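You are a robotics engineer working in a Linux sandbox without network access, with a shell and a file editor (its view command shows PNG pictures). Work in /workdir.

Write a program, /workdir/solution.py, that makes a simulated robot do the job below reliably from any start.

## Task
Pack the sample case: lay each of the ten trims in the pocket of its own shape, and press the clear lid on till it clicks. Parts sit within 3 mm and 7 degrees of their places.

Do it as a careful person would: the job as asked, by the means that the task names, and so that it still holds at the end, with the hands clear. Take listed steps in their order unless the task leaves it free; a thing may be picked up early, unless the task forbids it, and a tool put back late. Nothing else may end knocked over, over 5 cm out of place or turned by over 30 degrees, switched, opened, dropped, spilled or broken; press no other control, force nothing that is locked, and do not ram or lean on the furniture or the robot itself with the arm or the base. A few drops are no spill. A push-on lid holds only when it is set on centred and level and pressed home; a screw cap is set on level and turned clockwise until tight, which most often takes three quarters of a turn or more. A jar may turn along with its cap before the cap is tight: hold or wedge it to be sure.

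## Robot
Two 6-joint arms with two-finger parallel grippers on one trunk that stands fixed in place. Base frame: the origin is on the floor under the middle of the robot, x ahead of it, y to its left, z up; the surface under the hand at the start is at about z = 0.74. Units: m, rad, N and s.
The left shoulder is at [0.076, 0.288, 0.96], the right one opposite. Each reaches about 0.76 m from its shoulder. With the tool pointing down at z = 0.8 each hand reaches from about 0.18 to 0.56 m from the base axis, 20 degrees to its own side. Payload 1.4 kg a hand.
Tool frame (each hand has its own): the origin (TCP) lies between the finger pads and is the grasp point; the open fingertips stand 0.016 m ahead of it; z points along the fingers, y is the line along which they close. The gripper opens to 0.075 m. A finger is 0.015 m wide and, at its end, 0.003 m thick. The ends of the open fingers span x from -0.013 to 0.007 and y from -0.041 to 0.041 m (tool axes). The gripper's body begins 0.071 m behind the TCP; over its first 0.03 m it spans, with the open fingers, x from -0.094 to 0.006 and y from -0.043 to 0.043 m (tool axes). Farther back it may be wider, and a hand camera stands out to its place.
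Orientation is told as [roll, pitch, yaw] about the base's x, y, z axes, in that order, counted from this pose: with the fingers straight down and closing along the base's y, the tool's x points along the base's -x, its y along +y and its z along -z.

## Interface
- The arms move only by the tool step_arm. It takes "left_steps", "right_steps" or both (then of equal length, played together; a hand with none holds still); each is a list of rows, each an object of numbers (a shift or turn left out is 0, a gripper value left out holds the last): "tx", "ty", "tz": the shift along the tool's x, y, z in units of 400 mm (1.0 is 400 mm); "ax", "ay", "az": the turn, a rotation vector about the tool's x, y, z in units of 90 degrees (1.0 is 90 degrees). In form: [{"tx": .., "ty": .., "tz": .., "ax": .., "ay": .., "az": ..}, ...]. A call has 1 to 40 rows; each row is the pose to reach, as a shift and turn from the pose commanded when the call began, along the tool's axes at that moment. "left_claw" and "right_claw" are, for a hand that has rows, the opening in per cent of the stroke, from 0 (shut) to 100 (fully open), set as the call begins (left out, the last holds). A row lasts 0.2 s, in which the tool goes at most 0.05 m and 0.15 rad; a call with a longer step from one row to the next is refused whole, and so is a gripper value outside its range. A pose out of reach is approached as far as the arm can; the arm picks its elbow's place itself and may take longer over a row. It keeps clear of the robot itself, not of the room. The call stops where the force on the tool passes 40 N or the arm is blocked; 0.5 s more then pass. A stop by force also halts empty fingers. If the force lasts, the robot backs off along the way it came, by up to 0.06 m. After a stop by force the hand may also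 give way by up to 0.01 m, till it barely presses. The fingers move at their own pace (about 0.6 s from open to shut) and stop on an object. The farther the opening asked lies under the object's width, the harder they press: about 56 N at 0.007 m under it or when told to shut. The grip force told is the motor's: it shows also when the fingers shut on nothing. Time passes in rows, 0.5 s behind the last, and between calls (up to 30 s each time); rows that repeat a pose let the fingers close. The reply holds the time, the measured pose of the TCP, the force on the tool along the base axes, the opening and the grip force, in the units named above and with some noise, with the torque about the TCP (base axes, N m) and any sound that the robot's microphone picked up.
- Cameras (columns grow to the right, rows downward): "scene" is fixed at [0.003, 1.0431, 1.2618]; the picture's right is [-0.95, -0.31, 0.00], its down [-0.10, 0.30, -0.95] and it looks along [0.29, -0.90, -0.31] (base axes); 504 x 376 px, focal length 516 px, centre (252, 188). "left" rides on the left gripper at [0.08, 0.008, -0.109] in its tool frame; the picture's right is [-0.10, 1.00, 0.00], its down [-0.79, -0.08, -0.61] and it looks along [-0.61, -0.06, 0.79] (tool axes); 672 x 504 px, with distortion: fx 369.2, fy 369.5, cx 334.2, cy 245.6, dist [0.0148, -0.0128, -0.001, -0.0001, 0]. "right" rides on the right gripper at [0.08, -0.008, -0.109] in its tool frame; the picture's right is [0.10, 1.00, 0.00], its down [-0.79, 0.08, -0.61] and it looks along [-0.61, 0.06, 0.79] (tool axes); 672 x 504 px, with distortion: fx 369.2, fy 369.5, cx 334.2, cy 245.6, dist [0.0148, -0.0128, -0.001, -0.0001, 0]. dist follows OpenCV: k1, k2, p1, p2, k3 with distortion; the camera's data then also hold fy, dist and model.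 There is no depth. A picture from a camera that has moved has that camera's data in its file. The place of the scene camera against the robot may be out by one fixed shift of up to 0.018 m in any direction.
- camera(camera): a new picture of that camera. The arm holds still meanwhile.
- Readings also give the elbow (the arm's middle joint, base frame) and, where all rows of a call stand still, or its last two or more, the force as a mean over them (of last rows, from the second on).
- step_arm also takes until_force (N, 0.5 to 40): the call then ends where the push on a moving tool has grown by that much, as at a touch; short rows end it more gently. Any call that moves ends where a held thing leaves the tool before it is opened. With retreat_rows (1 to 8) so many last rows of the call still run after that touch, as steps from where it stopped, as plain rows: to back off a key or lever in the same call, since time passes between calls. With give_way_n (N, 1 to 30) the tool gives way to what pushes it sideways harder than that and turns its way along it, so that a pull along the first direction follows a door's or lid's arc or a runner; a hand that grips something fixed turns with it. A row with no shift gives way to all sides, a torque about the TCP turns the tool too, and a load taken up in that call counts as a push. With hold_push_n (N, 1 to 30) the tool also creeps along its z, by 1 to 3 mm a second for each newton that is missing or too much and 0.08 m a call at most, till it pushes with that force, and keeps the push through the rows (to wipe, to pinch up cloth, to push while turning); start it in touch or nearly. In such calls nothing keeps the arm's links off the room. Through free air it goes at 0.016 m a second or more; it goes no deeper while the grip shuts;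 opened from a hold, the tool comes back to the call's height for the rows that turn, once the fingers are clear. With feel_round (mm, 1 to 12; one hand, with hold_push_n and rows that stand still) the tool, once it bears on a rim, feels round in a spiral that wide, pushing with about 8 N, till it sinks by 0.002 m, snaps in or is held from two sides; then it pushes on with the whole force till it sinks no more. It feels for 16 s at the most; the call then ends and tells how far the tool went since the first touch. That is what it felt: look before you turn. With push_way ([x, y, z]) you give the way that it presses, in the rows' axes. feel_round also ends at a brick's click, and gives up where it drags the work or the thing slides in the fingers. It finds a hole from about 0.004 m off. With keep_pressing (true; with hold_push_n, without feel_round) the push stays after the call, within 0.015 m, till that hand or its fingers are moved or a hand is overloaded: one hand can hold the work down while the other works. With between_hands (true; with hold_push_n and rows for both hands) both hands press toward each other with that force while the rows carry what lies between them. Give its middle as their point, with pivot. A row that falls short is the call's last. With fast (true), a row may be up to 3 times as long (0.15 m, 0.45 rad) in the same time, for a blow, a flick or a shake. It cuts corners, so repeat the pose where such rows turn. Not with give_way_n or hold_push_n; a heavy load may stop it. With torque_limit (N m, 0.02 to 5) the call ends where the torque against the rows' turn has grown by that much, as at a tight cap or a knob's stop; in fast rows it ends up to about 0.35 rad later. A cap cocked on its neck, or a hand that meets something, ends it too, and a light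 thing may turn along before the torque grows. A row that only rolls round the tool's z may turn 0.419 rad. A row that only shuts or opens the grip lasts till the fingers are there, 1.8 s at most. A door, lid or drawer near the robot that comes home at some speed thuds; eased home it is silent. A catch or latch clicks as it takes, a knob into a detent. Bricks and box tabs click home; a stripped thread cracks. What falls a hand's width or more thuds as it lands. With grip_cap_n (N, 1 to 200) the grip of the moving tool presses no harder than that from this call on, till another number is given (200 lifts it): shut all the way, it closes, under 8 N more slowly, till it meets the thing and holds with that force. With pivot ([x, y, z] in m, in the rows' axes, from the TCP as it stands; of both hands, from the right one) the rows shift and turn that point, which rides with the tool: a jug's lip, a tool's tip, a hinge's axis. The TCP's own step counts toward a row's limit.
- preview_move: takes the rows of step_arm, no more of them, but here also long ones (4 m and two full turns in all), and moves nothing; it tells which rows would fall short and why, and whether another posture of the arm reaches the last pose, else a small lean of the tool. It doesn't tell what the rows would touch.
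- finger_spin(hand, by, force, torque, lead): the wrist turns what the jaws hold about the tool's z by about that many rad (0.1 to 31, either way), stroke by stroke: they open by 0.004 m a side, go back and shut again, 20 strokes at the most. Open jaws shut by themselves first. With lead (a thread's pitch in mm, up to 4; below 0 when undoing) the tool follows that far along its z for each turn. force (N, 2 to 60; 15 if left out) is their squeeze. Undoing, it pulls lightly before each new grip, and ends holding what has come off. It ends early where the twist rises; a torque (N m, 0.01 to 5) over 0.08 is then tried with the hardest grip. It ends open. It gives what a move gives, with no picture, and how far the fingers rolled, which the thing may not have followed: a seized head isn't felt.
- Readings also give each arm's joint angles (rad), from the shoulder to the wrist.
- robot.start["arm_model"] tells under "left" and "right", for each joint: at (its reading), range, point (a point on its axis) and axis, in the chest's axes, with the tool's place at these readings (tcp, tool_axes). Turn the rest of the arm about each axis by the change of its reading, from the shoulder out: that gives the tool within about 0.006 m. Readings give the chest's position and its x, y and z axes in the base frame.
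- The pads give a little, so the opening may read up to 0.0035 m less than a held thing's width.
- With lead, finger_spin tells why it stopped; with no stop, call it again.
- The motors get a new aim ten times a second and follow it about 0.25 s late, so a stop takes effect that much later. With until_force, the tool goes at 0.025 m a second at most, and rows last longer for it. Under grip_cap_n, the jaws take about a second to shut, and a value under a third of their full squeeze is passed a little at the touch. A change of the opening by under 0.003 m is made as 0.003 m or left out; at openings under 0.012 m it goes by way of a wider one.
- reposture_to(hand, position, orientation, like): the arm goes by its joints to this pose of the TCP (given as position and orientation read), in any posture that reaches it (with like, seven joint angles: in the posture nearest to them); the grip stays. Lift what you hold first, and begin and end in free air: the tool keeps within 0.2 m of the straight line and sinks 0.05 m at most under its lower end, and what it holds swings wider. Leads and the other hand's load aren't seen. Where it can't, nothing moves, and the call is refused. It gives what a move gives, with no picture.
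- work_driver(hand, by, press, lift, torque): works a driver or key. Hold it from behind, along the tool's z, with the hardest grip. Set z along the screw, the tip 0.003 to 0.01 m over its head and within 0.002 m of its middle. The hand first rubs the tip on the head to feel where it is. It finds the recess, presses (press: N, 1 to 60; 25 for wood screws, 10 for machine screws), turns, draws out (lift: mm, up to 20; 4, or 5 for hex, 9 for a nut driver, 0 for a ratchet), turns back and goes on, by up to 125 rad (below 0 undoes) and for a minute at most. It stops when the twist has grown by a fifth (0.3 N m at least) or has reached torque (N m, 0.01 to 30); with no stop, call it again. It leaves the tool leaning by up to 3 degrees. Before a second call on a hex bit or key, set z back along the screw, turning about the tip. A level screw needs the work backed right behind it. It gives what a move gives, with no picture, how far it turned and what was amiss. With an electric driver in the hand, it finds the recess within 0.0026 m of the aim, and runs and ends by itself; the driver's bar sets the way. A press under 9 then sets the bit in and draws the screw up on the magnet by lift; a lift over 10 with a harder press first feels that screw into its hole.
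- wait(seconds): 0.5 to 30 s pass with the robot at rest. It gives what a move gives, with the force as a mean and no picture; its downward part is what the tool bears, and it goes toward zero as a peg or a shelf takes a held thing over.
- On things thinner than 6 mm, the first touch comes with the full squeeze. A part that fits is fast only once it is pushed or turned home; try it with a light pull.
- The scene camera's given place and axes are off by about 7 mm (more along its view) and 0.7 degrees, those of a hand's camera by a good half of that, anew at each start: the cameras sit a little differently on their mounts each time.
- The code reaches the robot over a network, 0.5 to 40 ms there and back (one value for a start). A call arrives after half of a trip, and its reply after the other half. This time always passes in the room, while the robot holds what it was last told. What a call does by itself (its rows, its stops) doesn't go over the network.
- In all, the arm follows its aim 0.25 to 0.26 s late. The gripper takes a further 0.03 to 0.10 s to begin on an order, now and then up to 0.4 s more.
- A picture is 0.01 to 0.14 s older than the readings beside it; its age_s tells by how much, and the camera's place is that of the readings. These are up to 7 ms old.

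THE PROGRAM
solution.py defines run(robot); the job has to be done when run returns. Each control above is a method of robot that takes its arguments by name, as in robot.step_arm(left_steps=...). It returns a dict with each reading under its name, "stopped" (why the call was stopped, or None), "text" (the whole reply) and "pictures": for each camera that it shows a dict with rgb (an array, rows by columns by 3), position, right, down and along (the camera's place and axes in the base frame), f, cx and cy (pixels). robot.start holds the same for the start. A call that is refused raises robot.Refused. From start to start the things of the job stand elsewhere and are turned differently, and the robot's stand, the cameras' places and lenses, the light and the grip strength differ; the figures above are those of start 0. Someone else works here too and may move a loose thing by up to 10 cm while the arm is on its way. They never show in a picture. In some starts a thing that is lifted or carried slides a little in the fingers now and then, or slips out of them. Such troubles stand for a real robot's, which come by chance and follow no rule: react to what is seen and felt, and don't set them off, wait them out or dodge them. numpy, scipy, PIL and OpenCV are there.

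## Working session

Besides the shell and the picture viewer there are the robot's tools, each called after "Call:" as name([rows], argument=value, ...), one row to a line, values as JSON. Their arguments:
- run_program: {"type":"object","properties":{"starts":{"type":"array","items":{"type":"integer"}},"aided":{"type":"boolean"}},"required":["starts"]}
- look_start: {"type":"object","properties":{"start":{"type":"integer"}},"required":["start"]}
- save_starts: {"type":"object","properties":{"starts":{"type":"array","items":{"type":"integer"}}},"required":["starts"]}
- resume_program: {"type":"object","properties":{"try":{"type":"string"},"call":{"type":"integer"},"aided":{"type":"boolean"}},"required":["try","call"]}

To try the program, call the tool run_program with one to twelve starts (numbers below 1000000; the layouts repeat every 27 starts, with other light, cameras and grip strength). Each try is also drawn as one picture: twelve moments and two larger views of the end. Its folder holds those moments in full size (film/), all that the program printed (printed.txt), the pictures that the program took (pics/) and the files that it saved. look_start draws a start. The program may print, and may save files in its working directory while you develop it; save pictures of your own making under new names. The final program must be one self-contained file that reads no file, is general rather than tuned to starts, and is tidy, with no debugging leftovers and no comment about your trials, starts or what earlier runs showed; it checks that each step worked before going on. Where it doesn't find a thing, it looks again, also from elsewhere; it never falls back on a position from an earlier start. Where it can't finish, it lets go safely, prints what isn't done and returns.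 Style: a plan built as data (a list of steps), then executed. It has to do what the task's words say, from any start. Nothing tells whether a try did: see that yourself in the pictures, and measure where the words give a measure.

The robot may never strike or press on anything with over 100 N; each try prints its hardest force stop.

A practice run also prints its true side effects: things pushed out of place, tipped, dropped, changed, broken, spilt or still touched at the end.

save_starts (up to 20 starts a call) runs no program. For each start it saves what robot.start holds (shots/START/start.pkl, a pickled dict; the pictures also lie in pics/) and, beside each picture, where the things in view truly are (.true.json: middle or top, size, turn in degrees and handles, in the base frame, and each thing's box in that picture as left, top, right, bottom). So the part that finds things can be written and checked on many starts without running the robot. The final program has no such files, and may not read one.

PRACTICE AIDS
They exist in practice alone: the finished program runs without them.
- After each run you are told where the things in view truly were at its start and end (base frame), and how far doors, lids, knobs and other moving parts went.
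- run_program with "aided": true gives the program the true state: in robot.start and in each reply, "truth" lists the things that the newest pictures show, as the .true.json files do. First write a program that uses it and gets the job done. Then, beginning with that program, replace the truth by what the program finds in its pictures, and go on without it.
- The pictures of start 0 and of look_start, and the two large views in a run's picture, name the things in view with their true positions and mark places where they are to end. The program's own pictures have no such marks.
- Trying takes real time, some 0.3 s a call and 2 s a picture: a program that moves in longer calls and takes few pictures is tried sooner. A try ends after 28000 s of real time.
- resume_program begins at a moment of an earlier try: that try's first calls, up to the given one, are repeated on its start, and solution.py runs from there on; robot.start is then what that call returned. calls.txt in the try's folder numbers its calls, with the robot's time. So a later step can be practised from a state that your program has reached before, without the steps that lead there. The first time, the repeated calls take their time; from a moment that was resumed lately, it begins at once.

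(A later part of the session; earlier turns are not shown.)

```bash
cd /workdir; cat src/job.py
```

```text
# -------------------------------------------------------------------- the job

# Where the left hand looks from to survey the table: x, y, yaw and lean; the right hand mirrors it.
SURVEY = [(0.24, 0.40, 0.0, 0.0), (0.36, 0.38, 0.0, 0.05), (0.47, 0.36, 0.0, 0.2), (0.46, 0.28, 0.1, 0.45),
          (0.50, 0.10, 0.0, 0.45), (0.44, 0.10, 0.0, 0.15), (0.32, 0.10, 0.0, 0.0), (0.22, 0.08, 0.0, 0.0)]
EVERY_YAW = np.radians(np.arange(0, 360, 6))
# How far a thing is expected to be from where it was thought: along and about its x, y and z.
LYING, ASKEW = (0.004, 0.004, 0.0015, 0.01, 0.01, 0.15), (0.004, 0.004, 0.004, 0.15, 0.15, 0.15)
HELD, CASE_NEAR = (0.003, 0.003, 0.0015, 0.04, 0.04, 0.1), (0.004, 0.004, 0.0015, 0.006, 0.006, 0.02)
NO_LOAD = np.zeros((0, 3))


class Changed(Setback):
    """A thing is not where it was, through no fault of the move."""


class Stuck(Setback):
    """There is no way on for now."""


def viewpoint(target, yaw, lean, distance):
    """The tool pose from which the hand's camera sees a point well clear of the fingers."""
    R = tool_pose(0, 0, 0, yaw, lean)
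    return shift(*(target - apply(R, np.array([0.08, 0, -0.109]) + distance * np.array([-0.39, 0, 0.92])))) @ R


def leeway(place):
    return LYING if place[2, 3] < TABLE + 0.005 else ASKEW


def nearest_turn(part, found, place):
    """Of the poses that leave a part looking the same, the one most like a given one."""
    if len(part.shape.turns) > 2:
        return found @ pose(rz(yaw_of(inv(found) @ place)))
    return min((found @ pose(rz(math.radians(turn))) for turn in part.shape.turns), key=lambda T: apart(T, place, 1.0))


class Job:
    def __init__(self, robot):
        self.arms = {side: Arm(robot, side) for side in SIDE}
        self.bench = Bench()
        self.busy = set(self.arms.values())
        self.last_seen = {}
        self.failed = {part: [] for part in TRIMS + [LID]}
        self.case_lost = False

    # ---- moving about

    def heights(self):
        terrain = Terrain(self.bench) if self.bench.corners else None

        def heights(P):
            plinth = (PLINTH[1] - TABLE) * (P[:, 0] < PLINTH[0] + 0.025)
            return np.maximum(terrain.heights(P)[:, 3] if terrain else 0.11, plinth)

        return heights

    def park(self, arms):
        for arm in self.busy & set(arms):
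            travel(arm, PARK * (SIDE[arm.side], 1, 1, 1, 1, 1), self.heights(), rest=0)
            self.busy.discard(arm)

    def go(self, arm, q, load=NO_LOAD, opening=None):
        self.park(self.busy - {arm})
        self.busy.add(arm)
        travel(arm, q, self.heights(), load, opening)

    def back_off(self):
        """Lets go of whatever is still held and lifts the hands clear."""
        for arm in self.busy:
            if arm.holding:
                arm.play([arm.aimed_joints], arm.width + 0.009)
            rise = TABLE + 0.08 - arm.tool[2, 3]
            if rise > 0:
                arm.play([raised(arm.side, arm.joints, rise * s) for s in (0.25, 0.5, 0.75, 1, 1)])

    def viewpoints(self, arm, target, count, distances=(0.25, 0.32)):
        """Postures, as unlike each other as can be, from which an arm's camera sees a point."""
        radial = math.atan2(target[1] - BASE_Y * SIDE[arm.side], target[0] - BASE_X)
        heights, options = self.heights(), []
        for turn, lean, distance in itertools.product(np.linspace(-1.7, 1.7, 7), (-0.15, 0.15, 0.45), distances):
            tool = viewpoint(target, radial + turn, lean, distance)
            q, P = arm.solve(tool, 0.15), apply(tool, hand_surface(FULL_OPEN))
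            if q is not None and clear_of_robot(arm.side, P) and np.all(P[:, 2] > TABLE + heights(P) + 0.015):
                options.append(q)
        chosen = [arm.joints]
        for _ in range(min(count, len(options))):
            chosen.append(max(options, key=lambda q: min(np.linalg.norm((q - c) * (2, 2, 2, 1, 1.5, 0.7)) for c in chosen)))
        return sorted(chosen[1:], key=lambda q: q[5])

    def views_of(self, target, count, distances=(0.25, 0.32)):
        """Pictures of a point, from the nearer arm first."""
        for arm in sorted(self.arms.values(), key=lambda arm: -SIDE[arm.side] * target[1]):
            for q in self.viewpoints(arm, target, count, distances):
                self.go(arm, q, opening=FULL_OPEN)
                yield arm.look()

    def sweep(self, arm):
        """Pictures of an arm's side of the table."""
        for x, y, yaw, lean in SURVEY:
            tool = tool_pose(x, y * SIDE[arm.side], 0.92, yaw * SIDE[arm.side], lean)
            self.go(arm, inverse(arm.side, tool), opening=FULL_OPEN)
            yield arm.look()

    # ---- looking

    def survey(self):
        """Looks over the table with each hand, and learns the arms' errors from the pictures of the case."""
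        calibration, views = Calibration(self.arms), {}

        def note_case(view, centre, half):
            fit = search_case(view, centre, half, EVERY_YAW, {})
            if fit.share > 0.75 and fit.count > 450:
                calibration.add_case(view, fit.seen)
                view.case = calibration.case
                return True
            return False

        showing = {}
        for arm in self.arms.values():
            views[arm] = list(self.sweep(arm))
            arm.eye = fit_fingers(views[arm], arm.mount, arm.width)[0]
            showing[arm] = [view for view in views[arm] if note_case(arm.place_view(view), (0.38, 0.04), (0.22, 0.3))]
        if not calibration.places:
            raise Setback("the case was not seen")
        for arm in reversed(self.arms.values()):
            for q in self.viewpoints(arm, calibration.case[:3, 3], 5):
                self.go(arm, q)
                views[arm].append(arm.look())
                if note_case(views[arm][-1], calibration.case[:2, 3], (0.12, 0.12)):
                    showing[arm].append(views[arm][-1])
        if min(map(len, showing.values())) < 3:
            raise Setback("the case was not seen often enough")
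        points = grid((0, 0, 0), (0.12, 0.06), 0.002).reshape(-1, 3)
        for arm in self.arms.values():
            arm.white = median_tint(map(arm.place_view, showing[arm][-4:]), calibration.case, points[CASE.bright.depth(points) > 2])
        dbg('calibrated', len(calibration.sightings), round(calibration.solve()), len(calibration.places), [np.round(a.errors * 1e3) for a in self.arms.values()])
        self.bench.case = calibration.case
        views = [arm.place_view(view) for arm in views for view in views[arm]]
        self.find(TRIMS + [LID], views, 0.7)
        self.bench.carve(views)
        self.bench.corners = self.bench.blocks()
        keep('bench', relief=self.bench.relief, case=self.bench.case, loose={p.name: T for p, T in self.bench.loose.items()}, arms={s: (a.errors, a.eye, a.white) for s, a in self.arms.items()})

    def tops(self, view, part, count):
        """Where the part's top would be for each patch of its colour, on the table, the case or the lid."""
        bench, eye = self.bench, view.camera[:3, 3]
        supports = [(bench.case, CASE_BASE, -0.002)]
        if LID in bench.loose and part is not LID:
            supports.append((bench.loose[LID], LID.PLATE, LID.TOP))
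        tops = []
        for spot in colour_spots(view, part, count):
            for place, outline, level in supports:
                top = toward(eye, spot[None], place[2, 3] + level + part.height)[0]
                if np.all(np.abs(apply(inv(place), top)[:2]) < outline.max(0) / 1000 + (0.06 if part is LID else 0.0)):
                    tops.append(top)
            tops.append(spot)
        return tops

    def find(self, parts, views, least, spots=2):
        """Searches pictures for parts. The surest sightings are taken first, and no two may share a place."""
        sightings = []
        for part, view in itertools.product(parts, views):
            for top in self.tops(view, part, spots):
                fit = search_part(view, part, top, leeway(shift(*top - UP * part.height)))
                score = fit.score * min(1.0, fit.cover / (0.5 if part is LID else 0.85))
                if score > least:
                    sightings.append((score - 0.3 * np.linalg.norm(fit.seen[:3, 3]), part, view.camera @ fit.seen))
        found = set()
        for score, part, place in sorted(sightings, key=lambda sighting: -sighting[0]):
            others = [other for thing, other in self.bench.places().items() if LID not in (thing, part) and thing is not part]
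            if part not in found and all(np.linalg.norm((place - other)[:3, 3]) > 0.008 for other in others):
                found.add(part)
                self.bench.loose[part] = place
                dbg('found', part.name, score, place[:3, 3], round(math.degrees(yaw_of(place))), tilt_of(place))
        return found

    def lose(self, part, place):
        self.bench.loose.pop(part, None)
        self.bench.packed.pop(part, None)
        self.last_seen[part] = place[:3, 3]

    def locate(self, part):
        """Looks for a part where it was last, then in the case, then all over the table."""
        spots = [self.last_seen[part]] if part in self.last_seen else []
        near = [itertools.islice(self.views_of(spot, 3), 3) for spot in spots + [self.bench.case[:3, 3]]]
        for view in itertools.chain(*near, *map(self.sweep, self.arms.values())):
            if self.find([part], [view], 0.72, 4):
                return
        raise Stuck(f"the {part.name} was not found")

    def locate_case(self):
        for view in itertools.chain(self.views_of(self.bench.case[:3, 3], 3), *map(self.sweep, self.arms.values())):
            with contextlib.suppress(Changed):
                return self.refit_case(view)
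        raise Stuck("the case was not found")

    def refit_case(self, view, held=()):
        """The case's pose as this picture shows it; it is searched for if it is not where it was."""
        bench = self.bench
        view = masked(view, held)
        fit = fit_case(view, inv(view.camera) @ bench.case, bench.packed, CASE_NEAR)
        dbg('  case', round(fit.share, 2), fit.count, np.round(untwist(inv(bench.case) @ view.camera @ fit.seen) * 1e3, 1))
        if fit.share < 0.6 or fit.count < 90:
            fit = search_case(view, bench.case[:2, 3], (0.13, 0.13), EVERY_YAW, bench.packed)
            dbg('  case searched', round(fit.share, 2), fit.count, np.round(untwist(inv(bench.case) @ view.camera @ fit.seen) * 1e3, 1))
            if fit.share < 0.7 or fit.count < 150:
                self.case_lost = True
                raise Changed("the case is not where it was")
        case = view.camera @ fit.seen
        bench.case, self.case_lost = levelled(case, TABLE + INSERT_TOP), False
        return case

    def refit(self, view, part, place):
        """A loose part's pose as this picture shows it."""
        fit = fit_part(view, part, place, leeway(place))
        if fit.share < 0.85:
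            other = search_part(view, part, apply(place, (0, 0, part.height)), leeway(place))
            fit = other if other.share > fit.share + 0.03 and other.count > fit.count else fit
        dbg('  refit', part.name, round(fit.share, 2), round(fit.score, 2), round(fit.cover, 2), np.round(untwist(inv(place) @ view.camera @ fit.seen) * 1e3, 1))
        keep('refit', part=part.name, seen=fit.seen, share=fit.share, side=view.posture.side, camera=view.camera, width=view.width)
        if fit.share < 0.55 or fit.cover < 0.25:
            self.lose(part, place)
            self.find([part], [view], 0.72, 4)
            raise Changed(f"the {part.name} is not where it was")
        self.bench.loose[part] = nearest_turn(part, view.camera @ fit.seen, place)
        return self.bench.loose[part]

    def refit_held(self, view, arm, part, held):
        """The held part's pose in the tool's frame as this picture shows it."""
        place = view.camera @ inv(arm.eye) @ held
        fit = fit_part(view, part, place, HELD)
        dbg('  held', round(fit.share, 2), round(fit.score, 2), round(fit.cover, 2), np.round(untwist(inv(held) @ arm.eye @ fit.seen) * 1e3, 1))
        if fit.share < 0.7:
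            fits = [fit_part(view, part, place, ASKEW), search_part(view, part, apply(place, (0, 0, part.height)), ASKEW)]
            fit = max([fit] + fits, key=lambda other: other.share + 0.05 * (other is fit))
            dbg('  held again', round(fit.share, 2), round(fit.score, 2), round(fit.cover, 2), np.round(untwist(inv(held) @ arm.eye @ fit.seen) * 1e3, 1))
        keep('held', part=part.name, seen=fit.seen, share=fit.share, side=view.posture.side, camera=view.camera, width=view.width)
        if fit.share < 0.5:
            raise Setback(f"the {part.name} is not as it should be in the hand")
        return nearest_turn(part, arm.eye @ fit.seen, held)

    def check_seat(self, view, case, part, seat):
        """Judges from a picture whether a trim lies flat and square in its pocket, and notes where it is."""
        fit = fit_part(view, part, case @ seat, (0.002, 0.002, 0.003, 0.1, 0.1, 0.1), lambda seen: part.edges(seen, feet=False))
        found = inv(case) @ view.camera @ fit.seen
        ideal = nearest_turn(part, part.seats[0], found)
        off = untwist(inv(ideal) @ found)
        dbg('  seated', part.name, round(fit.share, 2), round(fit.cover, 2), np.round(off * 1e3, 1))
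        keep('seated', part=part.name, seen=fit.seen, share=fit.share, side=view.posture.side, camera=view.camera, width=view.width, case=case, off=off)
        if fit.share > 0.6 and np.hypot(*off[:2]) < 0.0028 and off[2] < 0.002 and np.hypot(*off[3:5]) < 0.1 and abs(off[5]) < 0.1:
            self.bench.loose.pop(part, None)
            self.bench.packed[part] = levelled(found, -POCKET_DEPTH)
            return True
        self.lose(part, case @ found)
        if fit.share > 0.6:
            self.bench.loose[part] = self.bench.case @ found
        return False

    # ---- handling

    def approach(self, part, hold, opening):
        """Brings the hand just over a part, looking on the way; gives the landing and the part's place."""
        arm, planned = hold.arm, self.bench.loose[part]
        landing = Landing(arm, planned @ hold.tool)
        self.go(arm, raised(arm.side, landing.joints(planned @ hold.tool), 0.075), opening=FULL_OPEN)
        place = self.refit(arm.look(), part, planned)
        if apart(place, planned, part.radius) > 0.012:
            raise Changed(f"the {part.name} has moved")
        landing.go(shift(z=0.009 + (part.height - hold.grip.middle[2] if hold.grip else 0)) @ place @ hold.tool, opening=opening)
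        near = self.refit(arm.look(), part, place)
        if apart(near, place, part.radius) > 0.012:
            raise Changed(f"the {part.name} has moved")
        return landing, near

    def drag(self, part, move):
        arm, way = move.hold.arm, (move.place - self.bench.loose[part])[:3, 3]
        landing, place = self.approach(part, move.hold, 0.03)
        landing.go(place @ move.hold.tool, opening=0.0)
        self.lose(part, move.place)
        landing.pull(place @ move.hold.tool, way, 7.0 if part is LID else 3.5)
        arm.play([arm.aimed_joints] * 2, FULL_OPEN)
        self.find([part], [arm.look()], 0.72, 4)
        dbg('  dragged', (self.bench.loose[part] - place)[:3, 3] if part in self.bench.loose else None, way)

    def take(self, part, hold):
        """Grips a part and lifts it a little; gives its pose in the tool's frame."""
        arm, grip = hold.arm, hold.grip
        landing, place = self.approach(part, hold, grip.opening)
        for _ in range(4):
            miss = landing.go(place @ hold.tool)
            if abs(miss[2]) < 0.0013 and np.linalg.norm(miss) < 0.0025:
                break
        held = inv(arm.tool) @ place
        held[1, 3] -= apply(held, grip.middle)[1]
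        self.lose(part, place)
        arm.play([arm.aimed_joints], 0.0)
        dbg('  gripped', arm.width, grip.width, arm.reply[arm.side + '_grasp_force'])
        if not -(0.004 if grip.firm else 0.012) < arm.width - grip.width < 0.005:
            arm.play([arm.aimed_joints], grip.opening)
            raise Setback(f"the {part.name} was not gripped")
        landing.leave()
        return held

    def over(self, part, hold, held, target):
        """Carries a part to above a place; gives the landing."""
        arm, tool = hold.arm, target @ inv(held)
        landing = Landing(arm, tool)
        self.go(arm, raised(arm.side, landing.joints(tool), 0.06), apply(held, part.rim))
        return landing

    def let_go(self, arm, landing):
        arm.play([arm.aimed_joints], arm.width + 0.009)
        landing.leave(0.045)
        arm.play([arm.aimed_joints], FULL_OPEN)
        return arm.look()

    def set_down(self, part, hold, held, place):
        """Lays the held part on the table."""
        arm = hold.arm
        landing = self.over(part, hold, held, place)
        with contextlib.suppress(Setback):
            held = self.refit_held(arm.look(), arm, part, held)
        tool = place @ inv(held)
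        if pose_cost(arm, shift(z=0.002) @ tool, arm.width, Terrain(self.bench)) == math.inf or arm.solve(tool) is None:
            tool = place @ hold.tool
            tool = shift(z=max(0.0, place[2, 3] - apply(tool @ held, part.rim)[:, 2].min())) @ tool
        landing.go(shift(z=0.015) @ tool)
        landing.go(tool)
        self.lose(part, place)
        self.refit(self.let_go(arm, landing), part, levelled(tool @ held, place[2, 3]))

    def seat(self, part, hold, held, seat):
        """Lowers the held part into its seat, till a picture shows that it is in; gives the landing."""
        arm, bench = hold.arm, self.bench
        clear = 0.026 if part is LID else 0.015

        def sight():
            nonlocal held
            view = arm.look()
            held = self.refit_held(view, arm, part, held)
            target = self.refit_case(view, [(part, inv(arm.eye) @ held)]) @ seat
            return target, inv(target) @ view.camera @ inv(arm.eye) @ held

        target, landing = None, None
        for _ in range(8):
            if target is None:
                target = bench.case @ seat
                if pose_cost(arm, shift(z=0.004) @ target @ inv(held), arm.width, Terrain(bench)) == math.inf:
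                    raise Setback(f"the {part.name} cannot be seated as it is held")
                landing = self.over(part, hold, held, target)
            else:
                landing.go(shift(z=clear) @ target @ inv(held))
                before, (target, _) = target, sight()
                if apart(before, target, 0.1) < 0.008:
                    tips = apply(inv(held), hand_surface(arm.width))[:, 2].min()
                    depth = 0.001 if part is LID else max(POCKET_DEPTH - tips - 0.0005, -0.0005)
                    landing.go(shift(z=depth) @ target @ inv(held), learn=False)
                    before, (target, off) = target, sight()
                    slack = CASE.pockets.depth(apply(seat @ off, part.rim)).min()
                    dbg('  over seat', np.round(untwist(off) * 1e3, 1), 'tips', round(tips * 1e3, 1), 'slack', float(slack))
                    keep('over', part=part.name, off=off, tips=tips, slack=slack)
                    if part is LID:
                        if off[2, 3] < 0.005 and np.hypot(*off[:2, 3]) < 0.003:
                            return landing
                    elif slack > -0.3 and off[2, 3] < 0.0035 and abs(yaw_of(off)) < 0.06:
                        return landing
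                    continue
                target = None
                continue
            before, (target, _) = target, sight()
            if apart(before, target, 0.1) > 0.012:
                target = None
        raise Setback(f"the {part.name} does not go into its seat")

    def deliver(self, part, move, held):
        arm, bench = move.hold.arm, self.bench
        arm.clicked = False
        landing = self.seat(part, move.hold, held, move.seat)
        if part is LID:
            landing.press(34)
        self.lose(part, bench.case @ move.seat)
        bench.packed[part] = move.seat
        view = self.let_go(arm, landing)
        case = self.refit_case(view)
        if part is not LID:
            if not self.check_seat(view, case, part, move.seat):
                raise Setback(f"the {part.name} does not lie in its pocket")
            return
        fit = fit_part(view, LID, case @ move.seat, ASKEW)
        dbg('  lid', fit.share, np.round(untwist(inv(case @ move.seat) @ view.camera @ fit.seen) * 1e3, 1), arm.clicked)
        if not arm.clicked:
            self.lose(LID, case)
            raise Setback("the lid did not click")

    def carry_out(self, part, move):
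        """Makes one move. Where it fails, what is still held goes back to where it was taken from."""
        hold, origin = move.hold, self.bench.loose[part]
        dbg('MOVE', part.name, hold.arm.side, round(math.degrees(hold.lean)), 'drag' if hold.grip is None else (round(math.degrees(hold.grip.turn)), 'firm' if hold.grip.firm else 'loose', 'relay' if move.seat is None else 'direct'), move.cost)
        held = None
        try:
            if hold.grip is None:
                self.drag(part, move)
                return
            held = self.take(part, hold)
            if move.seat is None:
                self.set_down(part, hold, held, move.place)
            else:
                self.deliver(part, move, held)
        except Setback as setback:
            dbg('SETBACK', setback)
            if not isinstance(setback, Changed):
                self.failed[part].append(hold)
            if held is not None and hold.arm.holding:
                self.set_down(part, hold, held, origin)
            elif part not in self.bench.places():
                self.last_seen[part] = hold.arm.tool[:3, 3] * (1, 1, 0) + TABLE * UP
            raise

    # ---- the steps

    def pack(self, part):
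        """Brings a part into its seat, by as many moves as that takes."""
        bench = self.bench
        for _ in range(6):
            if self.case_lost:
                self.locate_case()
            if part not in bench.places():
                self.locate(part)
            if part in bench.packed:
                return
            move = Planner(bench, self.arms.values(), part, self.failed[part]).next_move(bench.loose[part])
            if move is None:
                raise Stuck(f"the {part.name} cannot be reached")
            self.carry_out(part, move)
        if part not in bench.packed:
            raise Stuck(f"the {part.name} took too many moves")

    def make_room(self):
        """Moves the lid aside if it lies in the way to the trims that are left."""
        bench = self.bench
        left = [place for part, place in bench.loose.items() if part is not LID]
        if left and LID in bench.loose:
            move = Planner(bench, self.arms.values(), LID, self.failed[LID]).make_room(bench.loose[LID], left)
            if move:
                self.carry_out(LID, move)

    def inspect(self):
        """Looks at the packed trims once more, each from where it shows well."""
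        bench = self.bench
        unchecked = {part: 2 for part in bench.packed}
        for view in itertools.islice(self.views_of(bench.case[:3, 3], 4, (0.2, 0.25)), 6):
            case = self.refit_case(view)
            for part in [part for part in unchecked if unchecked[part] and part in bench.packed]:
                if in_view(view, part, case @ bench.packed[part]) > 0.95:
                    unchecked[part] -= 1
                    self.check_seat(view, case, part, bench.packed[part])
            if not any(unchecked[part] for part in bench.packed):
                break


# ------------------------------------------------------------------- the plan


@dataclass
class Step:
    title: str
    action: object      # does the step, or raises a Setback
    tries: int = 4


def reach_to(place):
    return math.hypot(place[0, 3] - BASE_X, abs(place[1, 3]) - BASE_Y)


def make_plan(job, first):
    """The steps that are still to do, as far as they can be told from what is known."""
    bench = job.bench
    if not bench.corners:
        return [Step("survey the table", job.survey, 2)]
    left = [trim for trim in TRIMS if trim not in bench.packed]
    if not left:
        return [Step("press the lid on", functools.partial(job.pack, LID), 6)]
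    left.sort(key=lambda trim: reach_to(bench.loose[trim]) if trim in bench.loose else 0.0)
    return ([] if first else [Step("move the lid out of the way", job.make_room)]) + [
        *(Step(f"lay the {trim.name} in its pocket", functools.partial(job.pack, trim)) for trim in left),
        Step("check the pockets", job.inspect)]


def execute(job, plan):
    for step in plan:
        for _ in range(step.tries):
            try:
                step.action()
                break
            except Setback as setback:
                print(f"{step.title}: {setback}")
                dbg('FAILED', step.title, setback)
                with contextlib.suppress(Setback):
                    job.back_off()
                if isinstance(setback, Stuck):
                    break


def run(robot):
    job = Job(robot)
    for round_ in range(6):
        execute(job, make_plan(job, round_ < 2))
        if LID in job.bench.packed:
            break
    job.park(job.arms.values())
    undone = [part.name for part in TRIMS + [LID] if part not in job.bench.packed]
    print("not done: " + ", ".join(undone) if undone else "the case is packed and closed")
```

```bash
cd /workdir; cat dev/rec.py dev/common.py dev/t8.py dev/t9.py dev/pics.py; ls runs/017_start0; wc -l runs/017_start*/dbg.txt
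```

```text
# ---- development only
import pickle, traceback
class Recorder:
    def __init__(s, robot):
        s._r = robot; s.Refused = robot.Refused; s.start = robot.start; s.log = [('start', {}, robot.start)]
    def __getattr__(s, name):
        def call(**kw):
            r = getattr(s._r, name)(**kw)
            keep = dict(r)
            if name == 'camera':
                keep['pictures'] = {k: {a: b for a, b in p.items() if a != 'rgb'} for k, p in r['pictures'].items()}
            if 'time' in r: NOW[0] = r['time']
            s.log.append((name, kw, keep)); NOW[1] += 1; NOW[2] += name == 'camera'
            return r
        return call
NOW = [0, 0, 0]
NOTES = []
LINES = []
def dbg(*a):
    def f(x):
        if isinstance(x, np.ndarray): return '[' + ' '.join('%g' % v for v in np.round(x, 4).ravel() + 0.0) + ']'
        if isinstance(x, (float, np.floating)): return '%g' % round(float(x), 4)
        if isinstance(x, (list, tuple)): return ' '.join(map(f, x))
        return str(x)
    LINES.append('%.0fs c%d p%d ' % tuple(NOW) + f(a))
def keep(kind, **k): NOTES.append((kind, NOW[1], NOW[2], copy.deepcopy(k)))
_run = run
def run(robot):
    rec = Recorder(robot)
    try: _run(rec)
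    except Exception: traceback.print_exc()
    finally:
        if type(robot).__name__ != 'Replay':
            pickle.dump((rec.log, NOTES), open('log.pkl', 'wb')); open('dbg.txt', 'w').write('\n'.join(LINES) + '\n')
import sys,pickle,json,glob,os
sys.path+=['/workdir/dev','/workdir/src']
from geom import *
from mont import mont
from plot import panel
np.set_printoptions(precision=3,suppress=True,linewidth=200)
def shots(run):
    L=pickle.load(open(f'/workdir/runs/{run}/log.pkl','rb'));out=[]
    for name,kw,r,meta in L:
        if name=='camera' and kw['camera']!='scene':
            h=kw['camera'];out.append((h,r['pictures'][h],r,meta))
    return out
def Kof(p): return np.array([[p['f'],0,p['cx']],[0,p['fy'],p['cy']],[0,0,1]])
def proj(p,Pc):
    x=Pc[...,0]/Pc[...,2];y=Pc[...,1]/Pc[...,2];k1,k2,p1,p2,k3=p['dist'];r=x*x+y*y;g=1+r*(k1+r*(k2+r*k3))
    return np.stack([p['f']*(x*g+2*p1*x*y+p2*(r+2*x*x))+p['cx'],p['fy']*(y*g+p1*(r+2*y*y)+2*p2*x*y)+p['cy']],-1)
def ortho(p,Tco,z,xr,yr,res,img=None):
    X,Y=np.meshgrid(np.arange(xr[0]+res/2,xr[1],res),np.arange(yr[1]-res/2,yr[0],-res))
    Pc=apply(Tco,np.stack([X,Y,X*0+z],-1));ok=(Pc[...,2]>.02)&(np.hypot(Pc[...,0],Pc[...,1])<1.3*Pc[...,2])
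    uv=proj(p,Pc).astype(np.float32);uv[~ok]=-99
    return cv2.remap(p['rgb'] if img is None else img,uv[...,0],uv[...,1],cv2.INTER_CUBIC),uv
def load(*mods):
    g=sys._getframe(1).f_globals
    for m in mods: exec(compile(open(f'/workdir/src/{m}.py').read(),f'/workdir/src/{m}.py','exec'),g)
def readlog(run):
    log,notes=pickle.load(open(f'/workdir/runs/{run}/log.pkl','rb'))
    files=[f for f in sorted(glob.glob(f'/workdir/runs/{run}/pics/*.png'),key=lambda f:int(os.path.basename(f).split('_')[0])) if not os.path.basename(f).startswith('000_')]
    cams=[r for n,kw,r in log if n=='camera']
    for r,f in zip(cams,files[len(files)-len(cams):]):
        for p in r['pictures'].values(): p['rgb']=cv2.imread(f)[...,::-1].copy();p['file']=f
    return log,notes
class Done(BaseException): pass
class Replay:
    replay=True
    class Refused(Exception): pass
    def __init__(s,run,stop=None): s.log,s.notes=readlog(run);s.start=s.log[0][2];s.i=0;s.stop=stop or len(s.log)-1
    def __getattr__(s,name):
        def call(**kw):
            s.i+=1
            if s.i>s.stop: raise Done()
            assert s.log[s.i][0]==name,(s.i,name,s.log[s.i][0])
            return s.log[s.i][2]
        return call
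def truth(log,upto=None):
    T={}
    for n,kw,r in log[:upto]:
        for t in r.get('truth',[]):T[t['name']]=t
    return T
def tpose(t,z=None): return flat(t['centre'][0],t['centre'][1],t['foot_top_z'][0] if z is None else z,np.radians(t['yaw']))
def loadsurv(n,g):
    V,T,A,case,arms=pickle.load(open(f'/workdir/out/surv_{n}.pkl','rb'));out=[]
    for d in V:
        v=g['View'].__new__(g['View']);v.__dict__.update(d);v.rgb=v.rgb.astype(np.float32);v.grey=v.rgb.mean(2);v.posture=g['Posture'](**v.posture);out.append(v)
        v.tint=np.log(cv2.GaussianBlur(v.rgb,(0,0),.7)+4)@g['TINT_AXES']
    P=g['grid']((0,0,0),(.12,.06),.002).reshape(-1,3);P=P[g['CASE'].bright.depth(P)>2]
    for h in SIDE:
        vs=[v for v in out if v.posture.side==h];w=g['median_tint'](vs,case,P)
        for v in vs:v.white=w
    return out,T,A,case,arms
from common import *
log,notes=pickle.load(open(f'runs/{sys.argv[1]}/log.pkl','rb'))
for i in map(int,sys.argv[2].split(',')):
    n,kw,r=log[i]; side=sys.argv[3]; other='left' if side=='right' else 'right'
    print('---',i,n,{k:(len(v) if isinstance(v,list) else v) for k,v in kw.items()}); print(' | '.join(l for l in r['text'].split('\n') if not l.startswith((other,'chest',side+'_j',side+'_e',side+' joints')))[:700])
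from common import *
import re
for run in sorted(os.listdir('runs')):
    try: L=pickle.load(open(f'runs/{run}/log.pkl','rb'))
    except Exception as e: continue
    log=L[0] if isinstance(L,tuple) else L
    for i,e in enumerate(log):
        r=e[2]
        for l in r.get('text','').split('\n'):
            if 'reach' in l or 'short' in l: print(run,i,e[0],l[:260], r.get('stopped'))
# usage: pics.py run idx,idx.. [cols scale [x0 y0 x1 y1]]   (idx = picture count as printed by dbg)
from common import *
run=sys.argv[1]
files=[f for f in sorted(glob.glob(f'/workdir/runs/{run}/pics/*.png'),key=lambda f:int(os.path.basename(f).split('_')[0])) if not os.path.basename(f).startswith('000_')]
ims=[]
for i in sys.argv[2].split(','):
    im=cv2.imread(files[int(i)-1])
    if len(sys.argv)>5: x0,y0,x1,y1=map(int,sys.argv[5:9]);im=im[y0:y1,x0:x1].copy()
    cv2.putText(im,i,(2,12),0,.45,(255,255,255));ims.append(im)
mont(ims,'/workdir/out/m.png',int(sys.argv[3]) if len(sys.argv)>3 else 3,float(sys.argv[4]) if len(sys.argv)>4 else .75)
calls.txt
dbg.txt
film
film.png
log.pkl
pics
printed.txt
solution.py
   815 runs/017_start0/dbg.txt
    12 runs/017_start11/dbg.txt
    12 runs/017_start7/dbg.txt
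  1430 runs/017_start8/dbg.txt
  2269 total
```

```bash
cd /workdir; grep -v "landed" runs/017_start0/dbg.txt | cut -c1-150 | head -230
```

```text
107s c86 p26 calibrated 15 38 1 [-1 11 3 80 19 -62 1 1 10 21 -4 -2 -6 -21] [4 5 0 -17 -27 -18 1 1 8 -4 2 0 -2 -22]
107s c86 p26 found oval cord lock 0.9046 [0.5871 0.1237 0.7403] 112 0.0064
107s c86 p26 found wedge cord lock 0.9036 [0.2894 -0.184 0.7377] 99 0.006
107s c86 p26 found round ring 0.8948 [0.3854 -0.2067 0.7384] 9 0.0023
107s c86 p26 found bell cord end 0.8925 [0.2186 0.0651 0.7391] -86 0.0009
107s c86 p26 found strap buckle 0.8798 [0.5143 0.178 0.7405] 119 0.0031
107s c86 p26 found triangle ring 0.8778 [0.3125 -0.2381 0.7389] -133 0.0048
107s c86 p26 found lid 0.8669 [0.4834 -0.0149 0.7403] 90 0.0059
107s c86 p26 found half-round ring 0.8471 [0.6346 -0.0126 0.74] -41 0.0071
107s c86 p26 found strap slider 0.847 [0.6012 0.2003 0.7405] 93 0.0025
107s c86 p26 found strap hook 0.7922 [0.4943 -0.2518 0.7408] 153 0.0036
107s c86 p26 found ladder lock 0.7883 [0.6154 -0.2302 0.741] -61 0.0087
107s c86 p26 MOVE wedge cord lock right 0 0 firm relay 3.019
147s c91 p27   refit wedge cord lock 0.99 0.99 1 [0.9 -2 1.2 -4.6 2.3 2.1]
151s c94 p28   refit wedge cord lock 0.93 0.93 1 [-0.3 -0.1 0.2 -6.2 2.1 -11.3]
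156s c98 p28   gripped 0.0237 0.0236 56
163s c103 p29   held 0.93 0.93 0.77 [-0.1 0 0 2.6 -7.6 0.1]
175s c114 p30   refit wedge cord lock 0.97 0.97 1 [2.2 0.1 -1 1.7 0.9 28.3]
175s c114 p30 MOVE wedge cord lock right 0 90 firm direct 0.0002
179s c117 p31   refit wedge cord lock 0.98 0.98 1 [-0.4 0 1.3 -0.3 8.2 1.4]
183s c120 p32   refit wedge cord lock 0.86 0.86 1 [-0.7 -0.4 -0.9 1.7 9 -3.5]
189s c124 p32   gripped 0.0349 0.036 56
194s c129 p33   held 0.84 0.84 0.79 [-0.6 -0.1 -0.2 7.2 -0.1 -7.8]
194s c129 p33   case 0.95 921 [1.4 0.1 -0.5 -3.7 -3.6 -0.4]
198s c132 p34   held 0.91 0.91 0.78 [1.3 0.2 1.6 -2.8 -24.2 1.9]
198s c132 p34   case 0.94 878 [-1 0.1 -0.9 -0.8 -0.5 1.3]
202s c135 p35   held 0.89 0.89 0.77 [0.1 0 0.2 13.9 6.9 -13.2]
202s c135 p35   case 0.92 794 [-0.1 0.1 -0.9 -0.6 0.4 -0.1]
202s c135 p35   over seat [0.6 -0.6 2.5 13.7 6.8 -15.9] tips 4.1 slack 1
206s c142 p36   case 0.96 1120 [0.7 0.3 -0.7 -1.2 -1.1 -2.2]
206s c142 p36   seated wedge cord lock 0.97 1 [-0.5 -1.1 -0.3 18.8 7.4 -50.9]
206s c142 p36 MOVE triangle ring right 0 90 firm direct 0.1038
210s c145 p37   refit triangle ring 0.96 0.96 1 [-0.3 0.6 1.2 1.7 5.1 1]
214s c148 p38   refit triangle ring 0.95 0.6 1 [-0.5 0.5 0.2 -1.2 2.2 0.6]
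219s c152 p38   gripped 0.0301 0.0311 55.9
223s c157 p39   held 0.91 0.91 0.82 [-0.9 -0.1 -0.5 -5 8.7 -0.7]
223s c157 p39   case 0.98 560 [-0.6 -0.1 -0.2 1.6 -1.6 2]
227s c160 p40   held 0.86 0.7 0.82 [0.4 0.2 0.3 12.4 -16.2 -6.8]
227s c160 p40   case 0.97 440 [-0.1 0.3 -0.9 -0.3 -0.2 0.7]
231s c163 p41   held 0.82 0.71 0.81 [0.1 -0.1 0.2 -16.8 3.2 3.4]
231s c163 p41   case 0.95 411 [-0.4 0 -0.9 -0.4 0.5 -0.2]
231s c163 p41   over seat [1.4 -0.3 2.6 -9.3 0.3 4.9] tips 3.9 slack 0.28
234s c170 p42   case 0.95 653 [1 -0.5 -0.7 0.2 -3.2 -0.6]
234s c170 p42   seated triangle ring 0.91 1 [0.9 -1 0.3 2 2.6 3.5]
234s c170 p42 MOVE bell cord end right -12 0 firm direct 0.1949
238s c173 p43   refit bell cord end 0.87 0.82 1 [-1.2 0 -1 -3 -0.1 16.3]
243s c176 p44   refit bell cord end 0.68 0.12 1 [-0.3 0.6 -0.5 -0.5 -0.9 -23.1]
248s c180 p44   gripped 0.0179 0.0197 55.7
252s c185 p45   held 0.86 0.57 0.61 [0.1 0.1 1.6 -7.6 -2.2 9.3]
252s c185 p45   case 0.93 969 [-0.9 -0.4 -0.1 -5.3 2.5 -2]
256s c188 p46   held 0.7 0.3 0.59 [0 -2.1 3 -37.7 2.2 -12.5]
256s c188 p46   case 0.9 617 [-0.4 0.5 0 -3.3 3.5 1.8]
260s c191 p47   held 0.42 0.31 0.6 [0.3 -2.3 2.7 -12.8 1.7 -0.3]
260s c191 p47   held again 0.71 0.41 0.59 [0.3 -4.5 5 -240.6 -25.2 -25.5]
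260s c191 p47   case 0.91 570 [0 0.4 -0.3 -1.4 3.7 0.3]
260s c191 p47   over seat [0.5 -5.1 10.1 -247.3 -26.7 -26] tips 1.9 slack -3.2
264s c194 p48   held 0.42 0.21 0.59 [0.1 0.4 0.1 17.2 4.5 18]
264s c194 p48   held again 0.54 0.32 0.67 [0.7 1.1 0.7 151.1 -29.8 -13.9]
264s c194 p48   case 0.94 841 [-0.3 0.5 0.1 1.3 2.8 0.1]
268s c197 p49   held 0.56 0.36 0.66 [-0.4 0 -0.2 7.1 -2.2 19.7]
268s c197 p49   held again 0.89 0.58 0.69 [-0.9 5.6 -6.8 122.4 -14.4 3.3]
268s c197 p49   case 0.94 759 [0.1 0 -0.3 -0.3 4.5 -0.8]
268s c197 p49   over seat [0 4.8 4.3 119.9 -18.9 1.5] tips -3.9 slack -3.2
271s c199 p49 SETBACK stopped in row 13 (right hand): the held thing left the tool; the commanded pose is now the measured one
271s c199 p49 FAILED lay the bell cord end in its pocket stopped in row 13 (right hand): the held thing left the tool; the commanded pose is now the m
276s c204 p50 found bell cord end 0.6405 [0.2952 -0.1074 0.757] -72 0.2495
276s c204 p50 MOVE bell cord end right -24 0 firm direct 0.7968
280s c207 p51   refit bell cord end 0.92 0.92 1 [-0.4 -2 1.1 -26.7 -52.4 -69]
280s c207 p51 SETBACK a pose is out of reach
280s c207 p51 FAILED lay the bell cord end in its pocket a pose is out of reach
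280s c207 p51 MOVE bell cord end right 0 0 firm direct 0.0081
282s c210 p52   refit bell cord end 0.85 0.85 1 [0.3 -0.6 0.5 39.6 -29.4 -2]
286s c213 p53   refit bell cord end 0.93 0.93 1 [0 0.5 -0.1 -76.6 21.2 13.1]
291s c217 p53   gripped 0.0179 0.0197 56.1
294s c222 p54   held 0.82 0.35 0.65 [-0.1 1.1 -0.8 4.7 3.1 -11.2]
294s c222 p54   case 0.96 1127 [0.1 -0.7 -0.2 -0.4 2.6 0]
298s c225 p55   held 0.8 0.42 0.65 [0 -0.8 0.9 -4.4 3.4 -0.3]
298s c225 p55   case 0.94 825 [-0.2 0.4 0.2 1 3.6 0.2]
302s c228 p56   held 0.82 0.4 0.65 [-0.2 1 -1 4.4 4.5 -8]
302s c228 p56   case 0.93 680 [0.1 0.3 -0.2 0.6 4.4 0.7]
302s c228 p56   over seat [-0.6 0.3 0.6 5.2 0.3 -8.4] tips 7.7 slack 1.0394
306s c235 p57   case 0.94 1118 [0 -1 -0.2 -2.6 2.3 -0.9]
306s c235 p57   seated bell cord end 0.86 1 [0.9 0 0 -2.4 -26.5 -13.9]
306s c235 p57 MOVE round ring right 0 0 firm direct 0.0002
320s c238 p58   refit round ring 0.99 0.99 1 [1.7 -0.9 0.8 -3.3 -4.3 10.7]
324s c241 p59   refit round ring 0.98 0.98 1 [0.2 -0.4 0.5 0.3 -2.9 41.8]
329s c245 p59   gripped 0.0326 0.034 56.3
334s c250 p60   held 0.82 0.82 0.87 [0 0.1 -0.3 -0.5 -2.1 8.3]
334s c250 p60   case 0.95 1050 [0 0.7 -0.4 0.3 3.7 0.1]
338s c253 p61   held 0.91 0.91 0.87 [-0.1 0.8 1 16.5 6.9 11]
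338s c253 p61   case 0.92 883 [0.2 -0.2 -0.6 1 3.3 0.3]
342s c256 p62   held 0.97 0.94 0.87 [0 -0.1 -0.2 -0.3 -2.2 3.3]
342s c256 p62   case 0.9 785 [0.1 0.2 -0.8 0.7 3.8 -0.8]
342s c256 p62   over seat [0.3 -0.1 2.9 -2.3 -0.6 -2.6] tips 3.5 slack 1.3181
346s c263 p63   case 0.96 857 [-0.4 -0.5 -0.8 2.2 2.4 1.2]
346s c263 p63   seated round ring 0.95 1 [0.3 0.1 0.2 5.3 4 0]
346s c263 p63 MOVE strap hook right 0 90 firm direct 0.0002
350s c266 p64   refit strap hook 0.72 0.72 1 [-0.8 1.1 1 1 -0.4 -1.1]
354s c269 p65   refit strap hook 0.71 0.71 1 [0 -0.2 -0.4 2.9 -5.9 0.8]
359s c273 p65   gripped 0.0454 0.047 56
366s c278 p66   held 0.7 0.7 0.82 [0.4 0.4 0.8 12.2 -16.6 -7.4]
366s c278 p66   held again 0.7 0.7 0.82 [0.4 0.4 0.8 12.2 -16.6 -7.4]
366s c278 p66   case 0.97 515 [1.1 -0.9 -1 1.5 -1.7 -1.1]
371s c281 p67   held 0.64 0.64 0.82 [0.2 0 0.2 1.7 4 -1.5]
371s c281 p67   held again 0.64 0.64 0.82 [0.2 0 0.2 1.7 4 -1.5]
371s c281 p67   case 0.89 460 [-0.4 0.2 -1.2 -1.1 0 0.3]
375s c284 p68   held 0.64 0.64 0.81 [0.1 0.1 0.2 13.3 6.2 -2.5]
375s c284 p68   held again 0.64 0.64 0.81 [0.1 0.1 0.2 13.3 6.2 -2.5]
375s c284 p68   case 0.88 420 [-0.3 0.1 -1.4 -1.6 0.5 0.4]
375s c284 p68   over seat [0.5 -0.9 5.8 12 2.5 7.3] tips 2.3 slack 0.8
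379s c287 p69   held 0.58 0.58 0.82 [-0.1 -0.1 -0.1 -11.4 -2 1.1]
379s c287 p69   held again 0.58 0.58 0.82 [-0.1 -0.1 -0.1 -11.4 -2 1.1]
379s c287 p69   case 0.91 486 [0.4 -0.3 -1.3 -1.6 0.1 0.3]
383s c290 p70   held 0.66 0.66 0.81 [0.2 0.2 0.3 11.5 4 -4]
383s c290 p70   held again 0.66 0.66 0.81 [0.2 0.2 0.3 11.5 4 -4]
383s c290 p70   case 0.89 413 [-0.2 0.1 -1.2 -1.5 1 -0.9]
383s c290 p70   over seat [1.5 -0.4 4.5 10.7 1.1 -5.6] tips 2.3 slack 0.28
387s c293 p71   held 0.62 0.62 0.82 [-0.1 -0.2 -0.3 -13.1 -5.8 5.6]
387s c293 p71   held again 0.62 0.62 0.82 [-0.1 -0.2 -0.3 -13.1 -5.8 5.6]
387s c293 p71   case 0.91 480 [0 0 -1.1 -1.3 0.1 0.6]
391s c296 p72   held 0.62 0.62 0.81 [-0.5 0 -0.6 9.6 14.3 -5.8]
391s c296 p72   held again 0.62 0.62 0.81 [-0.5 0 -0.6 9.6 14.3 -5.8]
391s c296 p72   case 0.88 409 [0 0 -1.1 -0.9 1.2 -0.1]
391s c296 p72   over seat [0.4 -0.7 3.7 8.8 15.6 -4] tips 2.3 slack 0.9994
394s c298 p72 SETBACK stopped in row 14 (right hand): the held thing left the tool; the commanded pose is now the measured one
394s c298 p72 FAILED lay the strap hook in its pocket stopped in row 14 (right hand): the held thing left the tool; the commanded pose is now the meas
414s c307 p73 found strap hook 0.7726 [0.3002 0.0421 0.7583] -89 0.0062
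414s c307 p73 MOVE strap hook left 0 90 firm direct 0.0001
418s c310 p74   refit strap hook 0.9 0.9 1 [0.1 -0.5 -0.2 -14.2 22.1 -5.4]
422s c313 p75   refit strap hook 0.67 0.67 1 [0.4 -0.3 -0.4 28.7 -1.2 12.8]
427s c317 p75   gripped 0.0454 0.047 55.9
431s c322 p76   held 0.71 0.71 0.84 [0.3 0.3 -0.6 6.4 2.8 -14.9]
431s c322 p76   case 0.98 772 [-2 2.8 0.2 1.7 0.3 5.4]
435s c325 p77   held 0.62 0.62 0.83 [-0.3 0 0.4 2.1 4.5 3.5]
435s c325 p77   held again 0.62 0.62 0.83 [-0.3 0 0.4 2.1 4.5 3.5]
435s c325 p77   case 0.96 685 [2.6 -2 -0.4 1.6 -2.2 -6.2]
439s c328 p78   held 0.64 0.64 0.84 [0.3 0.1 -0.1 -2.4 -19.7 0.1]
439s c328 p78   held again 0.64 0.64 0.84 [0.3 0.1 -0.1 -2.4 -19.7 0.1]
439s c328 p78   case 0.94 602 [0.2 0.4 -0.4 0.6 -2.7 0.1]
439s c328 p78   over seat [-0.4 1 2.4 -6.3 -20.8 -2.9] tips 3.8 slack 0.7194
443s c335 p79   case 0.98 755 [-3 2.2 0.3 1.3 1.9 5.2]
443s c335 p79   seated strap hook 0.94 1 [0.2 0.8 1.5 6.7 -14.8 -10.2]
443s c335 p79 MOVE strap buckle left 10 0 firm relay 2.5836
452s c338 p80   refit strap buckle 0.97 0.97 1 [0.7 -1.4 -0.4 -2.5 -3.2 6.4]
456s c341 p81   refit strap buckle 0.93 0.65 1 [0.1 0.4 -0.6 0.3 1.4 0.6]
462s c345 p81   gripped 0.0333 0.034 55.5
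466s c350 p82   held 0.92 0.67 0.81 [0.2 -0.4 1.6 1.5 -1.7 2.4]
478s c361 p83   refit strap buckle 0.96 0.96 1 [-4.1 -1.4 1.3 0.7 1.6 12.5]
478s c361 p83 MOVE strap buckle left 0 0 firm direct 0
485s c364 p84   refit strap buckle 0.89 0.89 1 [-1.6 0.9 0.8 -15.4 1.7 -1.2]
490s c367 p85   refit strap buckle 0.11 0 0.86 [15.3 5 -0.2 13.7 9.8 -1659.8]
490s c367 p85 found strap buckle 0.6754 [0.4952 0.2623 0.7407] 140 0.0199
490s c367 p85 SETBACK the strap buckle is not where it was
490s c367 p85 FAILED lay the strap buckle in its pocket the strap buckle is not where it was
491s c369 p85 MOVE strap buckle left -24 0 firm direct 1.0207
494s c372 p86   refit strap buckle 0.73 0.52 1 [1.4 -2.1 2.1 -3.7 -1 6.7]
498s c375 p87   refit strap buckle 0.86 0.86 1 [-1 1.5 -0.6 13.3 0.3 -4.1]
511s c383 p87   gripped 0.0333 0.034 56.1
519s c388 p88   held 0.69 0.38 0.76 [0 0.1 -0.3 10.8 -4.8 9.8]
519s c388 p88   held again 0.78 0.4 0.76 [0.3 0.7 -2.2 4 -13.2 7.9]
519s c388 p88   case 0.98 817 [2.4 -3.8 0 -0.3 -1.7 -4.8]
523s c391 p89   held 0.72 0.46 0.78 [-0.2 -0.3 1.3 27.9 0 -2.4]
523s c391 p89   case 0.95 507 [0.2 0.4 -0.4 0.1 -1 0.1]
528s c394 p90   held 0.72 0.59 0.78 [-0.4 0 0.4 0 50.6 6.3]
528s c394 p90   case 0.96 368 [0.2 -0.1 -0.6 -1 -0.6 -0.3]
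528s c394 p90   over seat [-0.3 -0.2 2.4 3.1 49.2 7.9] tips 5.7 slack 1.2788
532s c401 p91   case 0.99 794 [-1.7 0.8 0.8 -1 -1 4.8]
532s c401 p91   seated strap buckle 0.64 1 [0 -2.4 11.6 -132.4 -4.2 -10.3]
532s c401 p91 SETBACK the strap buckle does not lie in its pocket
532s c401 p91 FAILED lay the strap buckle in its pocket the strap buckle does not lie in its pocket
532s c401 p91 MOVE strap buckle left 0 0 firm direct 0.2117
534s c404 p92   refit strap buckle 0.75 0.75 1 [1 -0.6 -3.1 224.8 -12.9 -7.9]
539s c407 p93   refit strap buckle 0.81 0.23 1 [1 1 -6.1 -124.5 21.6 1.8]
545s c411 p93   gripped 0.033 0.034 56
548s c416 p94   held 0.86 0.12 0.83 [0.1 2.6 -2.6 26.6 -1.4 -4.6]
548s c416 p94   case 0.96 603 [-0.7 1 0.2 -1.2 -0.6 -0.2]
552s c419 p95   held 0.76 0.12 0.83 [0 0.3 -0.4 6.2 -1.9 -2.1]
552s c419 p95   case 0.95 356 [2.4 -1.3 -0.1 0.5 -2.8 -5.9]
556s c422 p96   held 0.71 0.12 0.84 [0 0.7 -0.9 12.7 -14.5 -7.4]
556s c422 p96   case 0.93 297 [0 -0.1 -0.5 0.9 -2.1 0]
556s c422 p96   over seat [-0.4 -0.4 -0.8 12.5 -15.7 -7.7] tips 7.5 slack 1.0788
560s c429 p97   case 0.95 445 [-2.2 1.4 0.5 0.4 0.6 4.8]
560s c429 p97   seated strap buckle 0.75 1 [-0.2 -4.7 6.9 -88.6 -22.4 -11.5]
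560s c429 p97 SETBACK the strap buckle does not lie in its pocket
560s c429 p97 FAILED lay the strap buckle in its pocket the strap buckle does not lie in its pocket
560s c429 p97 MOVE strap buckle left -12 0 firm direct 0.2385
562s c432 p98   refit strap buckle 0.64 0.64 1 [-0.2 -2.5 6.5 -34.7 -41.6 7.4]
566s c435 p99   refit strap buckle 0.68 0.62 1 [0.6 1.4 -4.1 25.8 51.8 -12.3]
572s c439 p99   gripped 0 0.034 28.4
573s c441 p99 SETBACK the strap buckle was not gripped
573s c441 p99 FAILED lay the strap buckle in its pocket the strap buckle was not gripped
574s c443 p99 MOVE strap slider left 20 0 firm direct 1.0633
580s c446 p100   refit strap slider 1 0.91 1 [2.6 -0.6 0 -6.4 -1.8 10.5]
584s c449 p101   refit strap slider 0.91 0.28 1 [-0.5 0.2 -0.4 -5.8 0.2 -0.8]
594s c455 p101   gripped 0.0317 0.033 55.7
600s c460 p102   held 0.78 0.12 0.83 [0.1 0.9 0.8 35.5 -1 -3.1]
600s c460 p102   case 0.76 429 [0.8 -0.6 0.3 3.1 1.7 -1.8]
604s c463 p103   held 0.7 0.19 0.83 [0.1 -2.4 -1.6 -40.4 8.6 -6.1]
604s c463 p103   case 0.94 338 [0.5 -1.2 -0.7 2.2 1.1 -1.4]
608s c466 p104   held 0.56 0.13 0.83 [-0.2 0.6 0.4 4.7 -3.2 4.6]
608s c466 p104   held again 0.56 0.13 0.83 [-0.2 0.6 0.4 4.7 -3.2 4.6]
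608s c466 p104   case 0.9 332 [0.4 -0.1 -0.8 4.2 0.7 0.4]
608s c466 p104   over seat [0.6 0.4 0.8 5.5 -5.3 1.7] tips 5.5 slack 0.9994
612s c473 p105   case 0.84 244 [-2.4 3.2 0.4 5.2 0.6 4]
612s c473 p105   seated strap slider 0.98 1 [1.3 0.1 0 -12.9 -0.4 35.8]
612s c473 p105 MOVE oval cord lock left 28 0 firm relay 3.3764
618s c476 p106   refit oval cord lock 0.98 0.98 1 [3 -1.5 0.2 -4.5 0.3 0.3]
622s c479 p107   refit oval cord lock 0.87 0.39 1 [-2.6 1 -1.2 -6.4 3.1 -1.2]
628s c483 p107   gripped 0.0304 0.0319 56.2
632s c488 p108   held 0.93 0.09 0.87 [0 0.7 1.4 34.5 6.4 -21]
644s c499 p109   refit oval cord lock 0.93 0.93 1 [2.5 -0.7 1.5 -13.4 -1 24.9]
644s c499 p109 MOVE oval cord lock left 0 90 firm direct 0.0232
650s c502 p110   refit oval cord lock 0.89 0.89 1 [-1.4 -1.9 -1.9 1.8 -6.8 -17]
654s c505 p111   refit oval cord lock 0.97 0.97 1 [0 0 0.4 0.2 -0.4 11.6]
664s c511 p111   gripped 0.0176 0.019 55.8
669s c516 p112   held 0.9 0.9 0.76 [0.4 -0.2 0.5 -16.2 -2.1 4.8]
669s c516 p112   case 0.73 429 [2.4 -1.6 0.4 1.7 2.7 -6]
673s c519 p113   held 0.91 0.91 0.77 [-0.2 0.1 -0.3 10.1 -0.7 2]
673s c519 p113   case 0.66 302 [0.7 -0.2 -0.1 3.9 -1 0.7]
678s c522 p114   held 0.84 0.84 0.76 [0.7 -0.3 0.9 -16.8 -8.1 -12]
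678s c522 p114   case 0.59 234 [-0.1 0 -0.2 4 -1.3 0.8]
678s c522 p114   case searched 0.59 235 [0 0 -0.2 4.7 -1.4 0.9]
678s c522 p114 SETBACK the case is not where it was
682s c525 p115   held 0.88 0.88 0.77 [0.3 -0.1 0.2 -3.5 -12.6 6.2]
695s c536 p116   refit oval cord lock 0.96 0.96 1 [2.5 -2.5 0 -2 -4.7 -1.7]
695s c536 p116 FAILED lay the oval cord lock in its pocket the case is not where it was
710s c543 p117   case 0.85 806 [-0.6 -0.2 -0.2 1.8 2.7 0.8]
710s c543 p117 MOVE oval cord lock left 0 90 firm direct 0.0684
725s c548 p118   refit oval cord lock 0.84 0.84 1 [-2.3 -0.6 -1.7 0.7 -1.8 -7.3]
729s c551 p119   refit oval cord lock 0.95 0.95 1 [-0.2 -0.9 0.1 -1.3 -1.4 1.1]
```

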